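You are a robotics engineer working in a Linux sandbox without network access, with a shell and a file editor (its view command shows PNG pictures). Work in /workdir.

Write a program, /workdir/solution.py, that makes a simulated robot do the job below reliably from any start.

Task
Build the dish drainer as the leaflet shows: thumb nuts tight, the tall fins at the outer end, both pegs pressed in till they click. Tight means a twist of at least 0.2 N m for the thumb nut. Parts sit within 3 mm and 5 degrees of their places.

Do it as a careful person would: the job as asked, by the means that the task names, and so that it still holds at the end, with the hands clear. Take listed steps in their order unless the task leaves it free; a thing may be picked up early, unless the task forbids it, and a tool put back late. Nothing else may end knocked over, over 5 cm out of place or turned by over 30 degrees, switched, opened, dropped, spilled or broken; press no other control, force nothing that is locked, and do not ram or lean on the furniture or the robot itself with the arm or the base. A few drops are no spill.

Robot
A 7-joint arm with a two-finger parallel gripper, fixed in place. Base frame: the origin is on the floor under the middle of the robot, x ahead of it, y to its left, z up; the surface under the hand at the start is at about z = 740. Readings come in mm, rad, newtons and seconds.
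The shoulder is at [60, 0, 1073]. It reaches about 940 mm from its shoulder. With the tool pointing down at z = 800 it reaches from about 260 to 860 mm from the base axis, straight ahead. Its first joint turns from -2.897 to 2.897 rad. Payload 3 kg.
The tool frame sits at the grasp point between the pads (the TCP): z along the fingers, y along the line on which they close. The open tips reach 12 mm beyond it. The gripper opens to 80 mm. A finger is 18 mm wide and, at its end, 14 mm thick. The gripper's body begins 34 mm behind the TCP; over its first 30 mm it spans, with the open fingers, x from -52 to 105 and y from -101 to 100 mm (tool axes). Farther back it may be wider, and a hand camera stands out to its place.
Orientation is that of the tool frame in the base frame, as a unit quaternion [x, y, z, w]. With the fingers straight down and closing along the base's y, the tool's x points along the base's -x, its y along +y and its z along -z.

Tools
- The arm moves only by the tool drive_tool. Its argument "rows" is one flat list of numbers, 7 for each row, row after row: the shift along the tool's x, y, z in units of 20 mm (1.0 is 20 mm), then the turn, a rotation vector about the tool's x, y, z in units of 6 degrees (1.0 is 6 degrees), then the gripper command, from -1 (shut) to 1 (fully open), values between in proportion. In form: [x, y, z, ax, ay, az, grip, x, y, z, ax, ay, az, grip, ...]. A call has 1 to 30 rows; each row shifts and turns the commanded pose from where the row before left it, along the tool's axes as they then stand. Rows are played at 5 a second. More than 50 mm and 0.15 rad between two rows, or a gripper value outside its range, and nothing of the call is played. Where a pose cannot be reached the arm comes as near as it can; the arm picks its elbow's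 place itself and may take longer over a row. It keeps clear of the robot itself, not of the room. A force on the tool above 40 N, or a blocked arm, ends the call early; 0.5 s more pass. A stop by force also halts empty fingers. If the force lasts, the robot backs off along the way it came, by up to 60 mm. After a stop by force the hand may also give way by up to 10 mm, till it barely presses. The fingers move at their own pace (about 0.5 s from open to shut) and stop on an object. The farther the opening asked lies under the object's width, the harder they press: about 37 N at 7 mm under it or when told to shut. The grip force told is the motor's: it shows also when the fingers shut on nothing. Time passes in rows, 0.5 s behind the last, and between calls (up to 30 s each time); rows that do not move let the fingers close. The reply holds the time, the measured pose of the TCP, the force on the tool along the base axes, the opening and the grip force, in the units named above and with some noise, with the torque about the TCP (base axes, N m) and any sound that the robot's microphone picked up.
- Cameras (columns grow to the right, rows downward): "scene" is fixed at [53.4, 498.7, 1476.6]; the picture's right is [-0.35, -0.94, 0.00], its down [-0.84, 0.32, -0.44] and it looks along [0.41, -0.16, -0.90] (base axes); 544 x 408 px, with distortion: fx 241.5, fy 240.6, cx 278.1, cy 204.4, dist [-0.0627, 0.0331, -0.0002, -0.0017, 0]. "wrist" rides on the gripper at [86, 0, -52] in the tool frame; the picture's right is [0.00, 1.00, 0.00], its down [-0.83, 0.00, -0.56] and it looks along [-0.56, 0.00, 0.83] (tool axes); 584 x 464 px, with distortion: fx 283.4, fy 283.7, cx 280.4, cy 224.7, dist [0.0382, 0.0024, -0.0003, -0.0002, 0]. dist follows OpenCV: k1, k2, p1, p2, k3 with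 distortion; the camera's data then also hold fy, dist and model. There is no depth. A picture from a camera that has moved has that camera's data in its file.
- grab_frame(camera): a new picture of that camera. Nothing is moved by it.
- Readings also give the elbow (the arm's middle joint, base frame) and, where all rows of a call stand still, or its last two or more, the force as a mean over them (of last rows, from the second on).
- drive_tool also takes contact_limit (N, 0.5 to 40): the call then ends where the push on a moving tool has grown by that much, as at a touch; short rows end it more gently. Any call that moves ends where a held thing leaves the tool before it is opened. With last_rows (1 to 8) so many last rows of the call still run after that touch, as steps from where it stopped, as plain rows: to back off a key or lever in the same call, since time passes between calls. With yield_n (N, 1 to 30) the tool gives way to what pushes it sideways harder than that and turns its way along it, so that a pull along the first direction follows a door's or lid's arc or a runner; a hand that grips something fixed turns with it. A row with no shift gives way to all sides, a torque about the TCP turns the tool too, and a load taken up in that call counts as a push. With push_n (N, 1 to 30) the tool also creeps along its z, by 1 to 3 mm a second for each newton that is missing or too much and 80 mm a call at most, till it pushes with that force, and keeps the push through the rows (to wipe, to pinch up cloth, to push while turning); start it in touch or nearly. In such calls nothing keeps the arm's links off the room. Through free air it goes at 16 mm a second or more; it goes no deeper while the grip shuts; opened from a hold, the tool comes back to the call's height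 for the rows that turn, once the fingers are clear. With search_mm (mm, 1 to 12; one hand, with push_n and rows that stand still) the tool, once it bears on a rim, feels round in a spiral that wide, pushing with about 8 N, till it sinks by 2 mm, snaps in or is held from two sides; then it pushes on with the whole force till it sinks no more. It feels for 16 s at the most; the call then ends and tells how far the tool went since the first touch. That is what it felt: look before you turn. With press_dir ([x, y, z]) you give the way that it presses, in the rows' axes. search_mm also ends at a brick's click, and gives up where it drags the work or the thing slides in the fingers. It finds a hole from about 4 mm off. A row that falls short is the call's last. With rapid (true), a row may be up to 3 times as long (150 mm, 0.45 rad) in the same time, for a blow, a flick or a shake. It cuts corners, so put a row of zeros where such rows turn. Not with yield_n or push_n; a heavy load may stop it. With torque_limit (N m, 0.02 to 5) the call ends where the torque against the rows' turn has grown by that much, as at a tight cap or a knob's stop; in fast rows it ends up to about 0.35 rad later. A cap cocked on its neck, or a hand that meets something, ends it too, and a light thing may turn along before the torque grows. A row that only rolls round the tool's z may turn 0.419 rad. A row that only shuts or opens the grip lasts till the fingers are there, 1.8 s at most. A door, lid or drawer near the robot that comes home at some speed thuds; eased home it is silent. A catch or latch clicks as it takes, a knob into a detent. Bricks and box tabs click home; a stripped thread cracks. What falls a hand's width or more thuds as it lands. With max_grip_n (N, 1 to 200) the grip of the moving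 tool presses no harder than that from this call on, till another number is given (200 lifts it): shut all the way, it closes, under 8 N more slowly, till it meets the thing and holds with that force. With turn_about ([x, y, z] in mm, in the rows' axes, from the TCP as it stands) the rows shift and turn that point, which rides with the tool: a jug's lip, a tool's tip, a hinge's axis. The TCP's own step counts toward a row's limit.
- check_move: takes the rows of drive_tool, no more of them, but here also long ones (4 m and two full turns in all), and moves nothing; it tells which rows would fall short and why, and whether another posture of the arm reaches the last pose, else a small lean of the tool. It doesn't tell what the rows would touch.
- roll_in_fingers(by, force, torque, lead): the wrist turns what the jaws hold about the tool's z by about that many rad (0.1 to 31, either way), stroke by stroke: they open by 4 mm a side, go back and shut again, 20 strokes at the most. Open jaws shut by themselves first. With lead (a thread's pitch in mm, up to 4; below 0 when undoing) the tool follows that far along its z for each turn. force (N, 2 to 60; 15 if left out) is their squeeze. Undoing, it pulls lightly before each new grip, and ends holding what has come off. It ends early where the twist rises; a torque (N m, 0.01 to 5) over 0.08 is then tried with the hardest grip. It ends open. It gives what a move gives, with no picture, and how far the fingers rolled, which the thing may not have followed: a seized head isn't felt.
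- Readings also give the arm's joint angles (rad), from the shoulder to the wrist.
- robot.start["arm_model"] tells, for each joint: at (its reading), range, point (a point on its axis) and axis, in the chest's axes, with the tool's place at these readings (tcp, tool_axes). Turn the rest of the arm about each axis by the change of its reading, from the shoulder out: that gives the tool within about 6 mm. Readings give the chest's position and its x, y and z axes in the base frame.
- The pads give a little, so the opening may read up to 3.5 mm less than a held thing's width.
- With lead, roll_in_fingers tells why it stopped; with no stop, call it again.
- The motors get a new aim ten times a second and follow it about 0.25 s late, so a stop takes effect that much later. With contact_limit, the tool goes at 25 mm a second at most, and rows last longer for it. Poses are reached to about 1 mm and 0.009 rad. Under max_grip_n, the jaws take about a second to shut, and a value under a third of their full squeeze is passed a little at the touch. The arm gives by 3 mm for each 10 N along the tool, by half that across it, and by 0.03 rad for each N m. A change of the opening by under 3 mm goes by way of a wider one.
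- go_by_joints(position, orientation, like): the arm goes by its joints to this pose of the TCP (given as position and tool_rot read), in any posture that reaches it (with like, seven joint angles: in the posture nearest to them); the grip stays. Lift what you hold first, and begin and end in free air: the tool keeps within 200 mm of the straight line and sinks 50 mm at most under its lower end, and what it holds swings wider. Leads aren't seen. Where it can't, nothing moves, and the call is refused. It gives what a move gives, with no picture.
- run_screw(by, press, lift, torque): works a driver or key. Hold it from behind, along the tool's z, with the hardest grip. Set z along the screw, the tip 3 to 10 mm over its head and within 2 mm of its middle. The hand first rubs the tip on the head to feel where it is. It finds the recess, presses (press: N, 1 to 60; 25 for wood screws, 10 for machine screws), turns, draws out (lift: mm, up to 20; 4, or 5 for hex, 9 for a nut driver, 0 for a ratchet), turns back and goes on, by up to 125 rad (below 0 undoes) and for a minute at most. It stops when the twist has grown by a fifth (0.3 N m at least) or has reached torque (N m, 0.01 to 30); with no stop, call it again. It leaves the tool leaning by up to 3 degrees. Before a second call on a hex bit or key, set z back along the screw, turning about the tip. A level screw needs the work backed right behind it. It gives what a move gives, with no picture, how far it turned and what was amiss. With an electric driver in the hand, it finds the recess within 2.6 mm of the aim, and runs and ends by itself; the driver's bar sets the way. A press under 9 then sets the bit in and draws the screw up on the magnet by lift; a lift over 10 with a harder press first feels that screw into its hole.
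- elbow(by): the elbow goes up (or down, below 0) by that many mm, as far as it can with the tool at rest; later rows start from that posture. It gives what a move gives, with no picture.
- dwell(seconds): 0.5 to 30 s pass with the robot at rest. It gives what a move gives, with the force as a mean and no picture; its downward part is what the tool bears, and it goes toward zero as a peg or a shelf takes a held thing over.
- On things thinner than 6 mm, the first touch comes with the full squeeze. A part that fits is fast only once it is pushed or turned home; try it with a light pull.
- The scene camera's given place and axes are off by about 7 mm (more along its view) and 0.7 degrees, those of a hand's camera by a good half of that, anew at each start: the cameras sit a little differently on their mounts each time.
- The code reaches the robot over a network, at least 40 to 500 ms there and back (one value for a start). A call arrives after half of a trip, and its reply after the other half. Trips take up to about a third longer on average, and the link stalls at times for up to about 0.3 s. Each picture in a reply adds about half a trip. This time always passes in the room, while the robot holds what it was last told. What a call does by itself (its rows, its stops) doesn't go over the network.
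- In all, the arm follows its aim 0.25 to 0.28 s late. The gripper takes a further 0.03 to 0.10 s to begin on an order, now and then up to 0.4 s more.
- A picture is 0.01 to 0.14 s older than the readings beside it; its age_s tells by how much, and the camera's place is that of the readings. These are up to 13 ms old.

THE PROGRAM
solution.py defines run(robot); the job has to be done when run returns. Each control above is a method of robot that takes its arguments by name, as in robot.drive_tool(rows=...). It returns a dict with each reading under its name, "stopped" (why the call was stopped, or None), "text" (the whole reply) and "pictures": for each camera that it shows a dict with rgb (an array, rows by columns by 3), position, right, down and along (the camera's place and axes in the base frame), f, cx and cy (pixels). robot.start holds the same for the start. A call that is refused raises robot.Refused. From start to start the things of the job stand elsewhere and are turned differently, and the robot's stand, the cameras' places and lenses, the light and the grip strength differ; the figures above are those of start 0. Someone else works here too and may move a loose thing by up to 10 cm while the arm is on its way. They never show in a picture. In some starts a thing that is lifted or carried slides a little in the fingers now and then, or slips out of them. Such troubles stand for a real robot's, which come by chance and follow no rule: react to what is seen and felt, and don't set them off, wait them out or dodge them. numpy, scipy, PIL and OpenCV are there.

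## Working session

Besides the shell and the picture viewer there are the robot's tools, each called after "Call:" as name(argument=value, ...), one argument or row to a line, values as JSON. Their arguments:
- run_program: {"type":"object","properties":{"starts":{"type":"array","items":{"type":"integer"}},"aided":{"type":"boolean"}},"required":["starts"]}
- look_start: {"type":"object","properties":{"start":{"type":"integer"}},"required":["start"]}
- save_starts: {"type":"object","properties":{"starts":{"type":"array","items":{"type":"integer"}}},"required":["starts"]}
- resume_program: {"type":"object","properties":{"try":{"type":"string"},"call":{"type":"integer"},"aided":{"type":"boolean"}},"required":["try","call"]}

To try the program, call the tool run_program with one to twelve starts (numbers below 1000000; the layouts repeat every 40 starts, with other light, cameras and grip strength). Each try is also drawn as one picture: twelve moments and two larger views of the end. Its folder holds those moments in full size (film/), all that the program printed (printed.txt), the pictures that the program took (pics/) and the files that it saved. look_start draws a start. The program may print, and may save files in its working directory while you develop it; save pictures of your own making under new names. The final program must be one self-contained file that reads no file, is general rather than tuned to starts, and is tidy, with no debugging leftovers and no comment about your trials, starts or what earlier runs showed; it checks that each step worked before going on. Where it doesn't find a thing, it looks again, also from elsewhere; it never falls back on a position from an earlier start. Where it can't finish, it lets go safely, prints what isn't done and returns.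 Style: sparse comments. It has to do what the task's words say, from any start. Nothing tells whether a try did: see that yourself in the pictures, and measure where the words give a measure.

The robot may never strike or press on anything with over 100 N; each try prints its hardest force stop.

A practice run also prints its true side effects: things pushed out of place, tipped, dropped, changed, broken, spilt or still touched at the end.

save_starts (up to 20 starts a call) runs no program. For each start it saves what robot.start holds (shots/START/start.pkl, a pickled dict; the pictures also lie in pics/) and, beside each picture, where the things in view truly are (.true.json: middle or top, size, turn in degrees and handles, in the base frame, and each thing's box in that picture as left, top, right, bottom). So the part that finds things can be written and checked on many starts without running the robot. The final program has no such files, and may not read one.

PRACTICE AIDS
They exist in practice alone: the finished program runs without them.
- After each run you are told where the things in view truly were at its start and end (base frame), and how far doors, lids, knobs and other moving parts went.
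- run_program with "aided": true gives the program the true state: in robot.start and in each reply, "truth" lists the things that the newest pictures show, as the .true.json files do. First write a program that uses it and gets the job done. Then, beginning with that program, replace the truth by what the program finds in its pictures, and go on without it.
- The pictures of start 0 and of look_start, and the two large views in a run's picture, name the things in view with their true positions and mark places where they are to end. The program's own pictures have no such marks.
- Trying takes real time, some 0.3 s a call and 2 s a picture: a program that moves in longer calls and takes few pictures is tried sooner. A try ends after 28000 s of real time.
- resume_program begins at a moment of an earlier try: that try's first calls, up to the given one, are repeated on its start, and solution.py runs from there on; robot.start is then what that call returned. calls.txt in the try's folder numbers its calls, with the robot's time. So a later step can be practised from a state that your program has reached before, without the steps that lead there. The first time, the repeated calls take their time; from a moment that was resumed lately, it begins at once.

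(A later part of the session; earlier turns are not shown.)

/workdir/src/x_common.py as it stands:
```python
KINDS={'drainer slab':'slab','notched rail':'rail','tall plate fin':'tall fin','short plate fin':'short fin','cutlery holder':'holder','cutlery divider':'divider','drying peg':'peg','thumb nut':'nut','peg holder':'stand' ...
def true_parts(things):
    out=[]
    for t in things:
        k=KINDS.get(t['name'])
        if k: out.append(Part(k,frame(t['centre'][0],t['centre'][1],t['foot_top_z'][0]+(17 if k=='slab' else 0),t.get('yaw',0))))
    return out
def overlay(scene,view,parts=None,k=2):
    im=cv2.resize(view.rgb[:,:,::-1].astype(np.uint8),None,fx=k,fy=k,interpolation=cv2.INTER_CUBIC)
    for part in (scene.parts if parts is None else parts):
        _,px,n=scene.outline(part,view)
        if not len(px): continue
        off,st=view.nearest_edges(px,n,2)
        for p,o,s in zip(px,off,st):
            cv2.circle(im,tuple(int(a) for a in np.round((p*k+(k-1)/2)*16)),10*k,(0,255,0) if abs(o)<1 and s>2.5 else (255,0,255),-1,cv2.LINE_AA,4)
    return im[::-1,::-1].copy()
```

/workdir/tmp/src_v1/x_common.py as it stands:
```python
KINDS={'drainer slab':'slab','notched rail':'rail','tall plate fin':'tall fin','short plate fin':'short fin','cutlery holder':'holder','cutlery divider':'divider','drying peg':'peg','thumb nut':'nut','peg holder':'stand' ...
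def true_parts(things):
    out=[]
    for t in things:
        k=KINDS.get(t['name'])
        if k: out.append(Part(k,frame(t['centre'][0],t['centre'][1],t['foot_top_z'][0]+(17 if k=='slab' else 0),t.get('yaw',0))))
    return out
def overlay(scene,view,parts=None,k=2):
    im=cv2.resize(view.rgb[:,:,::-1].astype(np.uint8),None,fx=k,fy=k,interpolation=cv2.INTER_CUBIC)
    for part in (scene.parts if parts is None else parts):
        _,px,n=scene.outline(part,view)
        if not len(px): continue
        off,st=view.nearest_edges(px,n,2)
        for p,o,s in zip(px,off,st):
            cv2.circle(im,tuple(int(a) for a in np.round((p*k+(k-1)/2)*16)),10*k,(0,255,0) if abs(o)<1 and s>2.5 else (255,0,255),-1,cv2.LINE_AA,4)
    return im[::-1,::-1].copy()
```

View /workdir/tmp/o1.png

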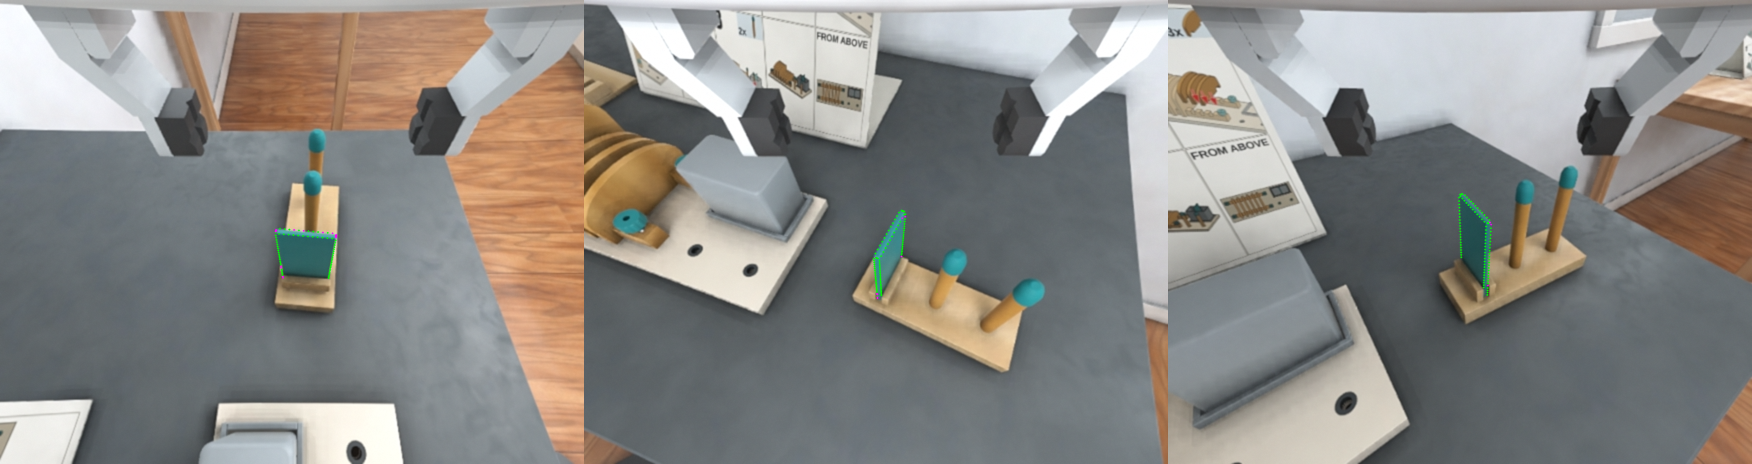

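```bash
cd /workdir; ls; ls src tmp; wc -l src/*; cat build.py
```

```text
build.py
pics
runs
shots
solution.py
src
start0
tmp
src:
a_head.py
b_shapes.py
c_view.py
d_scene.py
e_find.py
e_later.py
f_arm.py
g_plan.py
h_job.py
x_common.py
y_dev.py

tmp:
_all.py
base.py
c1.py
c2.py
c3.py
c4.py
c5.py
collect_tail.py
d0.png
d1.png
d10.png
d11.png
d12.png
d13.png
d14.png
d2.png
d3.png
d4.png
d5.png
d6.png
d7.png
d8.png
d9.png
det0.pkl
det1.pkl
det10.pkl
det12.pkl
det22.pkl
det24.pkl
det3.pkl
det30.pkl
det32.pkl
det38.pkl
det4.pkl
det8.pkl
drop_tail.py
e1.py
e2.py
e3.py
e4.py
e5.py
e6.py
e7.py
e8.py
ed.py
f0.png
f1.png
f2.png
f3.png
f4.png
feas.py
ft.py
gt.pkl
h0.png
h1.png
h2.png
h3.png
h4.png
h5.png
lay.py
lay0.png
lay2.py
lay20.png
lib.py
m0.png
m12.png
m18.png
m2.py
m24.png
m3.py
m30.png
m36.png
m6.png
m_slab.py
meas.py
mont.py
n0.png
n1.png
n2.png
n3.png
n4.png
n5.png
o1.png
o1.txt
o2.txt
ortho.py
ov.py
p0.png
p1.png
p2.png
p3.png
p4.png
pr.sh
q1.py
q2.py
q3.py
r0.png
r1.png
r1.py
r2.png
r3.png
r4.png
r5.png
r6.png
refine.py
show.py
sm.py
src_v1
t1.py
t2.py
t3.py
t4.py
t5.py
t6.py
t7.py
t8.py
torque_tail.py
u1.py
u2.py
u3.py
u4.py
u5.py
u6.py
v.png
v2.png
v3.png
v4.png
v5.png
x_slab.pkl
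zoom.py
  107 src/a_head.py
  266 src/b_shapes.py
   81 src/c_view.py
  173 src/d_scene.py
  216 src/e_find.py
  145 src/e_later.py
  122 src/f_arm.py
  306 src/g_plan.py
  523 src/h_job.py
   16 src/x_common.py
   31 src/y_dev.py
 1986 total
import sys,glob,re
# build.py -> final; build.py dev [tail.py] -> with logging
src=''.join(open(f).read() for f in sorted(glob.glob('/workdir/src/[a-w]_*.py')))
if len(sys.argv)>1:
    src+=open('/workdir/src/x_common.py').read()+open('/workdir/src/y_dev.py').read()
    if len(sys.argv)>2: src+=open(sys.argv[2]).read()
else: src=''.join(l for l in src.splitlines(True) if '#dbg' not in l)
open('/workdir/solution.py','w').write(src.rstrip()+'\n')
compile(src,'solution.py','exec')
```

```bash
cd /workdir; cat src/a_head.py src/b_shapes.py src/c_view.py
```

```text
"""Builds the dish drainer.

Every part has a small 3D model. The models are fitted to the edges in wrist pictures, and they
tell the planner where the hand has room. Lengths are in mm, angles in degrees, poses are 4x4.
"""
import contextlib
import functools
import itertools

import cv2
import numpy as np
from numpy.linalg import inv, norm
from scipy.spatial import cKDTree
from scipy.spatial.transform import Rotation

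UP = np.array([0.0, 0.0, 1.0])
SHOULDER = np.array([60.0, 0.0, 1073.0])
TABLE = 740.0
SLAB_THICKNESS = 17.0
RAIL_HEIGHT = 22.0
RAIL_MIDDLE = -72.0
RAIL_SIDES = (-45.0, 45.0)
HOLES = (-104.0, 104.0)
NOTCHES = [27.0 * (i - 2.5) for i in range(6)]
STUDS = [(RAIL_MIDDLE + x, y) for x in HOLES for y in RAIL_SIDES]
STUD_HEIGHT = 33.0
SOCKETS = [(85.0, -42.0), (160.0, -42.0)]
FRAME = (124.8, 38.2)
RACK_SLOTS = [34.0 * (i - 2.5) for i in range(6)]
STAND_SLOT, STAND_HOLES = -56.0, (0.0, 56.0)
FIN_HEIGHTS = {'tall fin': 95.0, 'short fin': 62.0}
STOCK = {'rack': 1, 'stand': 1, 'rail': 2, 'nut': 4, 'tall fin': 3, 'short fin': 3, 'holder': 1,
         'divider': 1, 'peg': 2}


class Failed(Exception):
    """The job cannot go on."""


class NoWay(Failed):
    """No grip leads from where a part lies to where it should go."""


class Setback(Exception):
    """A step went wrong and may be tried again."""


def frame(x=0.0, y=0.0, z=0.0, yaw=0.0, pitch=0.0, roll=0.0):
    turn = Rotation.from_euler('xyz', [roll, pitch, yaw], degrees=True)
    return rigid(turn.as_matrix(), (x, y, z))


def rigid(axes, origin):
    pose = np.eye(4)
    pose[:3, :3], pose[:3, 3] = axes, origin
    return pose


def twist(six):
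    return rigid(Rotation.from_rotvec(six[3:], degrees=True).as_matrix(), six[:3])


def untwist(pose):
    return np.r_[pose[:3, 3], Rotation.from_matrix(pose[:3, :3]).as_rotvec(degrees=True)]


def carry(pose, points):
    return np.asarray(points, float) @ pose[:3, :3].T + pose[:3, 3]


def shifted(pose, by):
    return rigid(pose[:3, :3], pose[:3, 3] + by)


def unit(vector):
    return vector / (norm(vector) + 1e-9)


def cross(a, b):
    return np.array([a[1] * b[2] - a[2] * b[1], a[2] * b[0] - a[0] * b[2], a[0] * b[1] - a[1] * b[0]])


def heading(vector):
    return np.degrees(np.arctan2(vector[1], vector[0]))


def angle(a, b):
    return np.degrees(np.arctan2(norm(cross(a, b)), a @ b))


def spaced(low, high, step):
    return np.linspace(low, high, max(1, int(np.ceil(abs(high - low) / step))) + 1)


def ring(x, y, radius, count):
    turn = np.arange(count) * 2 * np.pi / count
    return np.c_[x + radius * np.cos(turn), y + radius * np.sin(turn)]


def oblong(x0, x1, y0, y1):
    return np.array([(x0, y0), (x1, y0), (x1, y1), (x0, y1)], float)


HAND_DOWN = frame(pitch=180)
CAMERA_MOUNT = rigid(frame(pitch=-34.2, yaw=0)[:3, :3] @ frame(yaw=90)[:3, :3], (86.4, 0.0, -52.0))


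class Shape:
    """Edges to look for, convex solids that hide things, and coloured points on the surface."""

    def __init__(self, colour, step=4.0):
        self.colour, self.step = colour, step
        self.points, self.tangents, self.skin = (np.zeros((0, 3)) for _ in range(3))
        self.paint = np.zeros(0, object)
        self.curves, self.solids = [], []

    def line(self, a, b, step=None):
        a, b = np.array(a, float), np.array(b, float)
        length = norm(b - a)
        count, spare = max(1, round(length / (step or self.step))), min(1.0, length / 3)
        along = spare + (length - 2 * spare) * (np.arange(count) + 0.5) / count
        self.points = np.vstack([self.points, a + np.outer(along / length, b - a)])
        self.tangents = np.vstack([self.tangents, np.tile((b - a) / length, (count, 1))])

    def loop(self, corners, z):
        for a, b in zip(corners, np.roll(corners, 1, 0)):
            self.line((*a, z), (*b, z))

    def circle(self, x, y, z, radius, count):
        self.loop(ring(x, y, radius / np.cos(np.pi / count), count), z)

    def prism(self, corners, z0, z1, colour=None, pose=np.eye(4), step=5.0):
        sides = np.roll(corners, -1, 0) - corners
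        normals = np.c_[sides[:, 1], -sides[:, 0]] / norm(sides, axis=1)[:, None]
        limits = (normals * corners).sum(1)
        planes = np.r_[np.c_[normals, 0 * limits, -limits], [[0, 0, 1, -z1], [0, 0, -1, z0]]]
        self.solids.append(planes @ inv(pose))
        rim = np.vstack([a + np.outer(spaced(0, norm(d), step)[:-1] / norm(d), d)
                         for a, d in zip(corners, sides)])
        spans = [spaced(low, high, step) for low, high in zip(corners.min(0), corners.max(0))]
        grid = np.array(list(itertools.product(*spans)))
        grid = grid[(grid @ normals.T - limits).max(1) < -1]
        layers = [(rim, z) for z in spaced(z0, z1, step)] + [(grid, z0), (grid, z1)]
        skin = np.vstack([np.c_[flat, np.full(len(flat), z)] for flat, z in layers])
        self.skin = np.vstack([self.skin, carry(pose, skin)])
        self.paint = np.r_[self.paint, [colour or self.colour] * len(skin)]
        self.low, self.high = self.skin.min(0), self.skin.max(0)
        self.middle, self.inner = (self.low + self.high) / 2, self.skin.clip(self.low + 2, self.high - 2)

    def block(self, x0, x1, y0, y1, z0, z1, colour=None):
        self.prism(oblong(x0, x1, y0, y1), z0, z1, colour)
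        self.loop(oblong(x0, x1, y0, y1), z1)

    def rod(self, x, y, radius, z0, z1, colour=None, bare=(0.0, 0.0)):
        self.prism(ring(x, y, radius - 0.1, 10), z0, z1, colour)
        self.curves.append((ring(x, y, radius, 60), spaced(z0 + bare[0], z1 - bare[1], self.step), frame()))

    def edges(self, eye):
        """Edge points and their directions, with the outlines of curved faces as seen from the eye."""
        points, tangents = [self.points], [self.tangents]
        for profile, heights, pose in self.curves:
            rays = (profile - (eye @ pose[:3, :3])[:2]) @ (1, 1j)
            bearing = np.angle(rays / (rays.mean() + 1e-9))
            for end in (bearing.argmin(), bearing.argmax()) if np.ptp(bearing) < 2.8 else ():
                points.append(carry(pose, np.c_[np.tile(profile[end], (len(heights), 1)), heights]))
                tangents.append(np.tile(pose[:3, 2], (len(heights), 1)))
        return np.vstack(points), np.vstack(tangents)

    def hides(self, points, eye, grow):
        rays, middle = eye - points, self.middle
        along = np.clip(((middle - points) * rays).sum(1) / (rays * rays).sum(1), 0, 1)
        miss = norm(points + along[:, None] * rays - middle, axis=1)
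        near = np.flatnonzero(miss < norm(self.high - middle) + 3)
        hidden = np.zeros(len(points), bool)
        for planes in self.solids if len(near) else []:
            rate = rays[near] @ planes[:, :3].T
            rate[rate == 0] = 1e-9
            cut = (grow - planes[:, 3] - points[near] @ planes[:, :3].T) / rate
            enter = np.where(rate < 0, cut, 0).max(1)
            hidden[near] |= np.maximum(enter, 0) < np.minimum(np.where(rate > 0, cut, 1).min(1), 1)
        return hidden


def slab_shape():
    shape = Shape('pale', 5.0)
    shape.block(-195, 195, -80, 80, -SLAB_THICKNESS, 0)
    for x, y in STUDS:
        shape.rod(x, y, 3.0, 0, STUD_HEIGHT, 'any', bare=(6, 4))
    for x, y in SOCKETS:
        shape.circle(x, y, 0, 8.2, 16)
    x, y = FRAME
    for a, b in ((51, 30), (55.8, 34.8)):
        shape.loop(oblong(x - a, x + a, y - b, y + b), 9)
    for side in (-1, 1):
        shape.prism(oblong(-2.4, 2.4, -34.8, 34.8) + (x + 53.4 * side, y), 0, 9, 'grey')
        shape.prism(oblong(-51, 51, -2.4, 2.4) + (x, y + 32.4 * side), 0, 9, 'grey')
    return shape


def rail_shape():
    shape = Shape('wood')
    floor = 12.2
    cuts = [-115.5] + [x + side for x in NOTCHES for side in (-5.5, 5.5)] + [115.5]
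    shape.prism(oblong(-115.5, 115.5, -10, 10), 0, floor)
    shape.loop(oblong(-115.5, 115.5, -10, 10), 0)
    for x0, x1 in zip(cuts[::2], cuts[1::2]):
        shape.block(x0, x1, -10, 10, floor, RAIL_HEIGHT)
    for y in (-10, 10):
        for x0, x1 in zip(cuts[1::2], cuts[2::2]):
            shape.line((x0, y, floor), (x1, y, floor))
        for x in cuts:
            shape.line((x, y, floor * (abs(x) < 100)), (x, y, RAIL_HEIGHT))
    for x, z in itertools.product(HOLES, (0, RAIL_HEIGHT)):
        shape.circle(x, 0, z, 3.2, 10)
    return shape


def nut_shape():
    shape = Shape('teal')
    for z, radius, count in ((15.8, 12.2, 24), (15.8, 3.1, 10), (5, 12.2, 24), (0, 7.9, 16), (0, 3.1, 10)):
        shape.circle(0, 0, z, radius, count)
    shape.rod(0, 0, 12.3, 5, 15.8, bare=(2, 2))
    shape.rod(0, 0, 7.9, 0, 5, bare=(1, 1))
    return shape


def fin_shape(height):
    shape = Shape('wood')
    arch = ring(0, 0, 1, 192)[:97] * (66, 30) + (0, height - 30)
    foot = [(-66, 0)] + [(y + dy, z) for y in RAIL_SIDES for dy, z in
                         ((-10.8, 0), (-10.8, 10.6), (10.8, 10.6), (10.8, 0))] + [(66, 0)]
    outline = np.vstack([arch[::4], foot])
    for x in (-5, 5):
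        for a, b in zip(outline, np.roll(outline, 1, 0)):
            shape.line((x, *a), (x, *b))
    for y in (-66, 66):
        shape.line((-5, y, 0), (5, y, 0), step=1.2)
    upright = frame(yaw=90, roll=90)
    shape.curves.append((np.vstack([arch, (-66, 0), (66, 0)]), np.linspace(-4, 4, 7), upright))
    shape.prism(np.vstack([arch[::8], (-66, 10.6), (66, 10.6)]), -5, 5, pose=upright)
    for y0, y1 in ((-66, -55.8), (-34.2, 34.2), (55.8, 66)):
        shape.prism(oblong(-5, 5, y0, y1), 0, 10.6)
    return shape


def holder_shape():
    shape = Shape('grey')
    for side in (-1, 1):
        for inset, z in ((0, 82), (3, 82), (0, 0)):
            shape.line((-43, side * (29 - inset), z), (43, side * (29 - inset), z))
            shape.line((side * (50 - inset), -22, z), (side * (50 - inset), 22, z))
        shape.prism(oblong(-47, 47, -1.5, 1.5) + (0, side * 27.5), 0, 82)
        shape.prism(oblong(-1.5, 1.5, -26, 26) + (side * 48.5, 0), 0, 82)
    shape.prism(oblong(-47, 47, -26, 26), 0, 3, step=8.0)
    corners = np.vstack([ring(x, y, 7, 32) for x, y in oblong(-43, 43, -22, 22)])
    shape.curves.append((corners, spaced(4, 78, 5), frame()))
    return shape


def divider_shape():
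    shape = Shape('teal')
    corners = oblong(-2.5, 2.5, -25, 25)
    shape.prism(corners, 0, 102)
    for z in (0, 102):
        for side in (-1, 1):
            shape.line((2.5 * side, -25, z), (2.5 * side, 25, z))
            shape.line((-2.5, 25 * side, z), (2.5, 25 * side, z), step=1.0)
    for corner in corners:
        shape.line((*corner, 0), (*corner, 102))
    return shape


def peg_shape():
    shape = Shape('wood')
    shape.prism(ring(0, 0, 4.1, 10), 0, 12, 'any')
    shape.rod(0, 0, 7.5, 12, 104.4, bare=(4, 4))
    shape.rod(0, 0, 8.47, 104.4, 119, 'teal', bare=(2, 3))
    shape.prism(ring(0, 0, 3.5, 10), 119, 124.2, 'teal')
    for z, radius in ((0, 4.2), (12, 7.5), (104.4, 8.47)):
        shape.circle(0, 0, z, radius, 16)
    return shape


def rack_shape():
    shape = Shape('wood', 5.0)
    shape.block(-110, 110, -68, 68, 0, 8)
    for x in np.arange(-3, 4) * 34.0:
        shape.prism(oblong(max(x - 11, -110), min(x + 11, 110), -20, 20), 8, 24)
    return shape


def stand_shape():
    shape = Shape('wood', 5.0)
    shape.block(-85, 85, -32, 32, 0, 18)
    for x in (-63, -49):
        shape.block(x - 3.5, x + 3.5, -25, 25, 18, 36)
    for x in STAND_HOLES:
        shape.circle(x, 0, 18, 5.6, 16)
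    return shape


LEAFLET = frame(z=4, pitch=30)


def leaflet_shape():
    shape = Shape('pale', 8.0)
    corners = carry(LEAFLET, [(0, -211, 0), (0, 211, 0), (0, 211, 302), (0, -211, 302)])
    for a, b in zip(corners, np.roll(corners, 1, 0)):
        shape.line(a, b)
    shape.prism(oblong(0, 4, -211, 211), 0, 302, pose=LEAFLET, step=9.0)
    return shape


SHAPES = {'slab': slab_shape(), 'rail': rail_shape(), 'nut': nut_shape(),
          'holder': holder_shape(), 'divider': divider_shape(), 'peg': peg_shape(),
          'rack': rack_shape(), 'stand': stand_shape(), 'leaflet': leaflet_shape(),
          **{kind: fin_shape(height) for kind, height in FIN_HEIGHTS.items()}}


ROUND = ('nut', 'peg')
# Pitch and roll of the ways in which each part can lie.
RESTS = {kind: [(0, 0), (90, 0), (-90, 0)] for kind in STOCK}
RESTS['nut'] += [(180, 0)]
RESTS['rail'] = RESTS['holder'] = RESTS['nut'] + [(0, 90), (0, -90)]
# How far above its seat a part first meets the drainer.
ENGAGE = {'rail': 33, 'nut': 11, 'tall fin': 21, 'short fin': 21, 'holder': 9, 'divider': 79, 'peg': 11.4}


def resting(kind, pitch=0.0, roll=0.0, lift=0.0):
    pose = frame(pitch=pitch, roll=roll)
    skin = carry(pose, SHAPES[kind].skin)
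    return shifted(pose, (*-(skin.min(0) + skin.max(0))[:2] / 2, lift - skin[:, 2].min()))


@functools.lru_cache(None)
def twins(kind):
    """The turns that leave a part looking the same."""
    turns = [frame(yaw=yaw) for yaw in range(0, 360, 15 if kind in ROUND else 180)]
    return turns + [turn @ frame(z=102, roll=180) for turn in turns if kind == 'divider']


FLARE = 0.48


def finger_shape(width):
    """Both fingers in the tool frame: straight tips, flaring out further back."""
    shape = Shape('any')
    for yaw in (0, 180):
        pose = frame(yaw=yaw) @ frame(y=width / 2, yaw=90, roll=90)
        shape.prism(oblong(0, 15, -7, 12), -10, 10, pose=pose, step=30)
        shape.prism(np.array([(8, -50), (35, -50), (15, -7), (3, -7)]), -11, 11, pose=pose, step=30)
    return shape


BODY_BOXES = np.array([[(-24, -101, -50), (24, 101, -34)], [(-32, -102, -105), (32, 102, -50)],
                       [(70, -22, -85), (113, 22, -44)], [(30, -22, -115), (95, 22, -70)],
                       [(-56, -22, -105), (-30, 22, -49)], [(-56, -56, -260), (56, 56, -100)]])


class Part:
    def __init__(self, kind, pose):
        self.kind, self.shape, self.pose = kind, SHAPES[kind], pose
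        self.seat, self.stray = None, False

    @property
    def middle(self):
        return carry(self.pose, self.shape.middle)

    @property
    def skin(self):
        return carry(self.pose, self.shape.skin)


def ramp(value, low, high):
    return np.clip((value - low) / (high - low), 0, 1)


def sample(image, pixels, how=cv2.INTER_LINEAR):
    flat = pixels.reshape(-1, 2).astype(np.float32)
    grid = np.resize(flat, (len(flat) // 1024 + 1, 1024, 2))
    values = cv2.remap(image, grid, None, how, borderMode=cv2.BORDER_REPLICATE)
    depth = image.shape[2:]
    return values.reshape(-1, *depth)[:len(flat)].reshape(pixels.shape[:-1] + depth)


def edge_field(image, blur, strong):
    """Edge strength, up to one, along twice the edge's angle; clutter then sums to nothing."""
    image = cv2.GaussianBlur(image, (0, 0), 0.8)
    dx, dy = (cv2.Sobel(image, cv2.CV_32F, i, 1 - i) / 8 for i in (1, 0))
    field = np.dstack([(dx * dx - dy * dy).sum(2), 2 * (dx * dy).sum(2)])
    field /= (dx * dx + dy * dy).sum(2)[..., None] + strong ** 2
    return cv2.GaussianBlur(field, (0, 0), blur)


def doubled(normals):
    return np.stack([normals[..., 0] ** 2 - normals[..., 1] ** 2,
                     2 * normals[..., 0] * normals[..., 1]], -1)


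class View:
    """One wrist picture, with the pose of the tool and the place of the fingers."""

    def __init__(self, picture, width):
        axes = np.column_stack([picture[key] for key in ('right', 'down', 'along')])
        camera = rigid(Rotation.from_matrix(axes).as_matrix(), picture['position'])
        self.tool = camera @ inv(CAMERA_MOUNT)
        self.focus = np.array([picture['f'], picture.get('fy', picture['f'])])
        self.centre = np.array([picture['cx'], picture['cy']])
        self.lens = picture.get('dist', np.zeros(5))
        self.rgb = np.asarray(picture['rgb'], np.float32)[..., :3]
        self.size = np.array(self.rgb.shape[1::-1])
        self.smooth = cv2.GaussianBlur(255 * (self.rgb / 255) ** 1.6, (0, 0), 0.7)
        self.field = edge_field(self.rgb, 1.2, 5.0)
        self.fingers = finger_shape(width)

    def pixels(self, points):
        x, y = np.moveaxis(points[..., :2] / np.maximum(points[..., 2:], 1), -1, 0)
        k1, k2, p1, p2, k3 = self.lens
        r = np.minimum(x * x + y * y, 4)
        gain = 1 + r * (k1 + r * (k2 + r * k3))
        return self.centre + self.focus * np.stack(
            [x * gain + 2 * p1 * x * y + p2 * (r + 2 * x * x),
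             y * gain + 2 * p2 * x * y + p1 * (r + 2 * y * y)], -1)

    def covers(self, points):
        pixels = self.pixels(points)
        inside = (pixels > 4) & (pixels < self.size - (5, 14))
        return inside.all(-1) & (points[..., 2] > 20)

    def free(self, mount):
        """A mask of the picture without its border and the fingers."""
        mask = np.zeros(self.size[::-1], np.float32)
        mask[5:-14, 5:-5] = 1
        pixels = self.pixels(carry(inv(mount), self.fingers.skin)).clip(-2000, 2000)
        for finger in np.split(pixels.astype(np.int32), 2):
            cv2.fillConvexPoly(mask, cv2.convexHull(finger), 0)
        return cv2.erode(mask, np.ones((7, 7), np.uint8))

    def nearest_edges(self, pixels, normals, reach):
        """How far along each normal the likeliest edge lies, and how strong it is."""
        steps = np.arange(-reach - 1.5, reach + 1.51, 0.5)
        lines = pixels[:, None] + steps[:, None] * normals[:, None]
        sideways = (normals[:, ::-1] * (-1, 1))[:, None]
        profile = sum(sample(self.smooth, lines + k * sideways, cv2.INTER_CUBIC) for k in (-1, 0, 1))
        slope = norm(profile[:, 4:] - profile[:, :-4], axis=2) / 6
        before, here, after, steps = slope[:, :-2], slope[:, 1:-1], slope[:, 2:], steps[3:-3]
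        merit = np.sqrt(here) * np.exp(-(steps / reach) ** 2) * (here >= before) * (here > after)
        best = np.arange(len(pixels)), merit.argmax(1)
        bend = np.minimum(before[best] - 2 * here[best] + after[best], -1e-6)
        found = merit[best] > 0
        offsets = steps[best[1]] + 0.25 * (before[best] - after[best]) / bend * found
        return offsets, here[best] * found
```

```bash
cd /workdir; cat src/d_scene.py
```

```text
ON_TABLE = np.array([10.0, 10.0, 0.2, 0.05, 0.05, 8.0])


class Scene:
    """The parts as far as they are known, and the means to measure them in pictures."""

    def __init__(self):
        self.parts = []
        self.mount = CAMERA_MOUNT.copy()
        self.table, self.border = TABLE, None
        self.tint = np.ones(3)

    def of(self, kind):
        return [part for part in self.parts if part.kind == kind]

    def loose(self, kind):
        return [part for part in self.of(kind) if part.seat is None]

    def lacks(self, kind):
        return len(self.of(kind)) < STOCK[kind]

    def balance(self, views):
        """Takes the grey table top as the neutral colour."""
        rgb = np.vstack([view.rgb[view.size[1] // 3::4, ::4].reshape(-1, 3) for view in views])
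        grey = (np.ptp(rgb, axis=1) < 0.25 * rgb.max(1)) & (abs(rgb.mean(1) - 90) < 45)
        self.tint = np.median(rgb[grey] / rgb[grey].mean(1, keepdims=True), axis=0)

    def shade(self, rgb, colour):
        """How much like the named colour these pixels are, from 0 to 1."""
        red, green, blue = np.moveaxis(rgb / self.tint.astype(np.float32) + 3, -1, 0)
        warmth = (red - blue) / (red + blue)
        wood, teal = ramp(warmth, 0.16, 0.25), ramp((green - red) / (green + red), 0.06, 0.14)
        if colour in ('wood', 'teal'):
            return wood if colour == 'wood' else teal
        return (1 - wood) * (1 - teal) * (ramp(green, 110, 145) if colour == 'pale'
                                          else ramp(warmth, 0.09, 0.05))

    def in_sight(self, points, view, own=None):
        camera = view.tool @ self.mount
        seen = view.covers(carry(inv(camera), points))
        screens = [(view.fingers, view.tool, 1.5)]
        screens += [(part.shape, part.pose, 0.3) for part in self.parts if part is not own]
        screens += [(own.shape, own.pose, -0.3)] if own else []
        for shape, pose, grow in screens:
            if seen.any():
                back = inv(pose)
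                seen[seen] = ~shape.hides(carry(back, points[seen]), carry(back, camera[:3, 3]), grow)
        return seen

    def outline(self, part, view):
        """The part's visible edge points: in the room, in the picture, and their normals there."""
        camera = view.tool @ self.mount
        points, tangents = part.shape.edges(carry(inv(part.pose), camera[:3, 3]))
        points, tangents = carry(part.pose, points), tangents @ part.pose[:3, :3].T
        local = carry(inv(camera), points)
        pixels = view.pixels(local)
        along = view.pixels(local + 0.5 * tangents @ camera[:3, :3]) - pixels
        length = norm(along, axis=1)
        keep = self.in_sight(points, view, part) & (length * local[:, 2] > 0.12 * view.focus[0])
        return points[keep], pixels[keep], along[keep, ::-1] * (-1, 1) / length[keep, None]

    def search(self, part, views, pivot, spans, count=9):
        """Moves the part to the best of a grid of poses around the pivot."""
        grid = np.array(list(itertools.product(
            *[np.linspace(-span, span, count) if span else [0.0] for span in spans])))
        turns = Rotation.from_rotvec(grid[:, 3:], degrees=True).as_matrix()
        merit = np.zeros(len(grid))
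        for view in views:
            points, _, normals = self.outline(part, view)
            skip = len(points) // 150 + 1
            moved = carry(inv(pivot), points[::skip]) @ turns.transpose(0, 2, 1) + grid[:, None, :3]
            pixels = view.pixels(carry(inv(view.tool @ self.mount) @ pivot, moved))
            merit += skip * (sample(view.field, pixels) * doubled(normals[::skip])).sum((1, 2))
        best = grid[np.argmax(merit - 1e-3 * norm(grid, axis=1))]
        part.pose = pivot @ twist(best) @ inv(pivot) @ part.pose

    def fit(self, part, views, pivot, spread, reaches=(4, 3, 2, 2), calibrate=False):
        """Draws the model onto the edges in the pictures; may correct the camera's mount too."""
        first, mount = part.pose, self.mount
        stiffness = 1 / np.r_[spread, [10, 10, 10, 1, 1, 1] if calibrate else [1e-4] * 6] ** 2
        change = np.zeros(12)
        for reach in reaches:
            slopes, misses, weights = [np.zeros((0, 12))], [[]], [[]]
            for view in views:
                points, pixels, normals = self.outline(part, view)
                if not len(points):
                    continue
                offsets, strength = view.nearest_edges(pixels, normals, reach)
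                camera = view.tool @ self.mount
                local = carry(inv(camera), points)
                pull = np.column_stack([((view.pixels(local + 0.1 * axis) - pixels) * normals).sum(1)
                                        for axis in np.eye(3)]) / 0.1
                push = pull @ camera[:3, :3].T @ pivot[:3, :3]
                lever = carry(inv(pivot), points) - change[:3]
                slopes.append(np.c_[push, np.radians(np.cross(lever, push)),
                                    -pull, -np.radians(np.cross(local, pull))])
                misses.append(offsets)
                weights.append(ramp(strength, 2, 12))
            slopes, misses, weights = map(np.concatenate, (slopes, misses, weights))
            step = np.zeros(12)
            for width in np.geomspace(reach, max(0.5, reach / 5), 10):
                trust = weights / (1 + ((slopes @ step - misses) / width) ** 2) ** 2
                step = np.linalg.solve(slopes.T @ (slopes * trust[:, None]) + np.diag(stiffness),
                                       slopes.T @ (trust * misses) - stiffness * change)
            change += step
            part.pose = pivot @ twist(change[:6]) @ inv(pivot) @ first
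            self.mount = mount @ twist(change[6:])

    def support(self, part, views):
        """The share of the part's visible edge points that the pictures bear out, and their number."""
        hits = total = 0
        for view in views:
            _, pixels, normals = self.outline(part, view)
            if len(pixels):
                offsets, strength = view.nearest_edges(pixels, normals, 2)
                aligned = (sample(view.field, pixels) * doubled(normals)).sum(1) > 0.05
                hits += np.sum((abs(offsets) < 1.3) & (strength > 2.5) & aligned)
                total += len(pixels)
        return hits / max(total, 1), total

    def hue(self, part, views):
        """The share of the part's visible surface that has the colour it should have."""
        hits = total = 0
        shape, skip = part.shape, len(part.shape.skin) // 300 + 1
        paint, inner = shape.paint[::skip], shape.inner[::skip]
        for view in views:
            seen = self.in_sight(part.skin[::skip], view, part)
            rgb = sample(view.rgb, view.pixels(carry(inv(view.tool @ self.mount) @ part.pose, inner)))
            for colour in set(paint) - {'any'}:
                shade = self.shade(rgb[seen & (paint == colour)], colour)
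                hits, total = hits + shade.sum(), total + len(shade)
        return hits / max(total, 1)

    def likeness(self, part, views):
        share, count = self.support(part, views)
        return share * ramp(self.hue(part, views), 0.15, 0.6) * ramp(count, 0, 16)

    def best_views(self, part, views, count=4):
        def worth(view):
            distance = norm((view.tool @ self.mount)[:3, 3] - part.middle)
            return len(self.outline(part, view)[0]) / distance
        return sorted(views, key=worth, reverse=True)[:count]

    def settle(self, part, views, span=6.0, turn=3.0):
        """Fits a part that is roughly placed on level ground, and tells how well it is seen."""
        views = self.best_views(part, views)
        pivot = frame(*part.middle)
        self.search(part, views, pivot, (span, span, 0, 0, 0, turn * (part.kind not in ROUND)))
        self.fit(part, views, pivot, ON_TABLE * (1, 1, 1, 1, 1, 0.01 if part.kind in ROUND else 1))
        return self.likeness(part, views)

    def overlaps(self, part):
        points = carry(part.pose, part.shape.inner[::3])
        inside = np.zeros(len(points), bool)
        for other in self.parts:
            local = carry(inv(other.pose), points)
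            for planes in other.shape.solids:
                inside |= (local @ planes[:, :3].T + planes[:, 3]).max(1) < 0.5
        return inside.mean() > 0.2

    def is_reversed(self, holder, views):
        """Whether the holder's ends are mixed up: the open one shows light and shade, the base is plain."""
        votes = 0.0
        for view, (z, sign) in itertools.product(views, ((83, -1), (-1, 1))):
            points = carry(holder.pose, [(x, y, z) for x in range(-40, 41, 5) for y in range(-20, 21, 5)])
            camera, seen = view.tool @ self.mount, self.in_sight(points, view, holder)
            if seen.mean() > 0.3:
                grey = sample(view.rgb, view.pixels(carry(inv(camera), points[seen]))).mean(1)
                facing = abs(unit(camera[:3, 3] - points.mean(0)) @ holder.pose[:3, 2])
                votes += sign * facing * np.clip(grey.std() / grey.mean() - 0.12, -0.1, 0.1)
        return votes > 0
```

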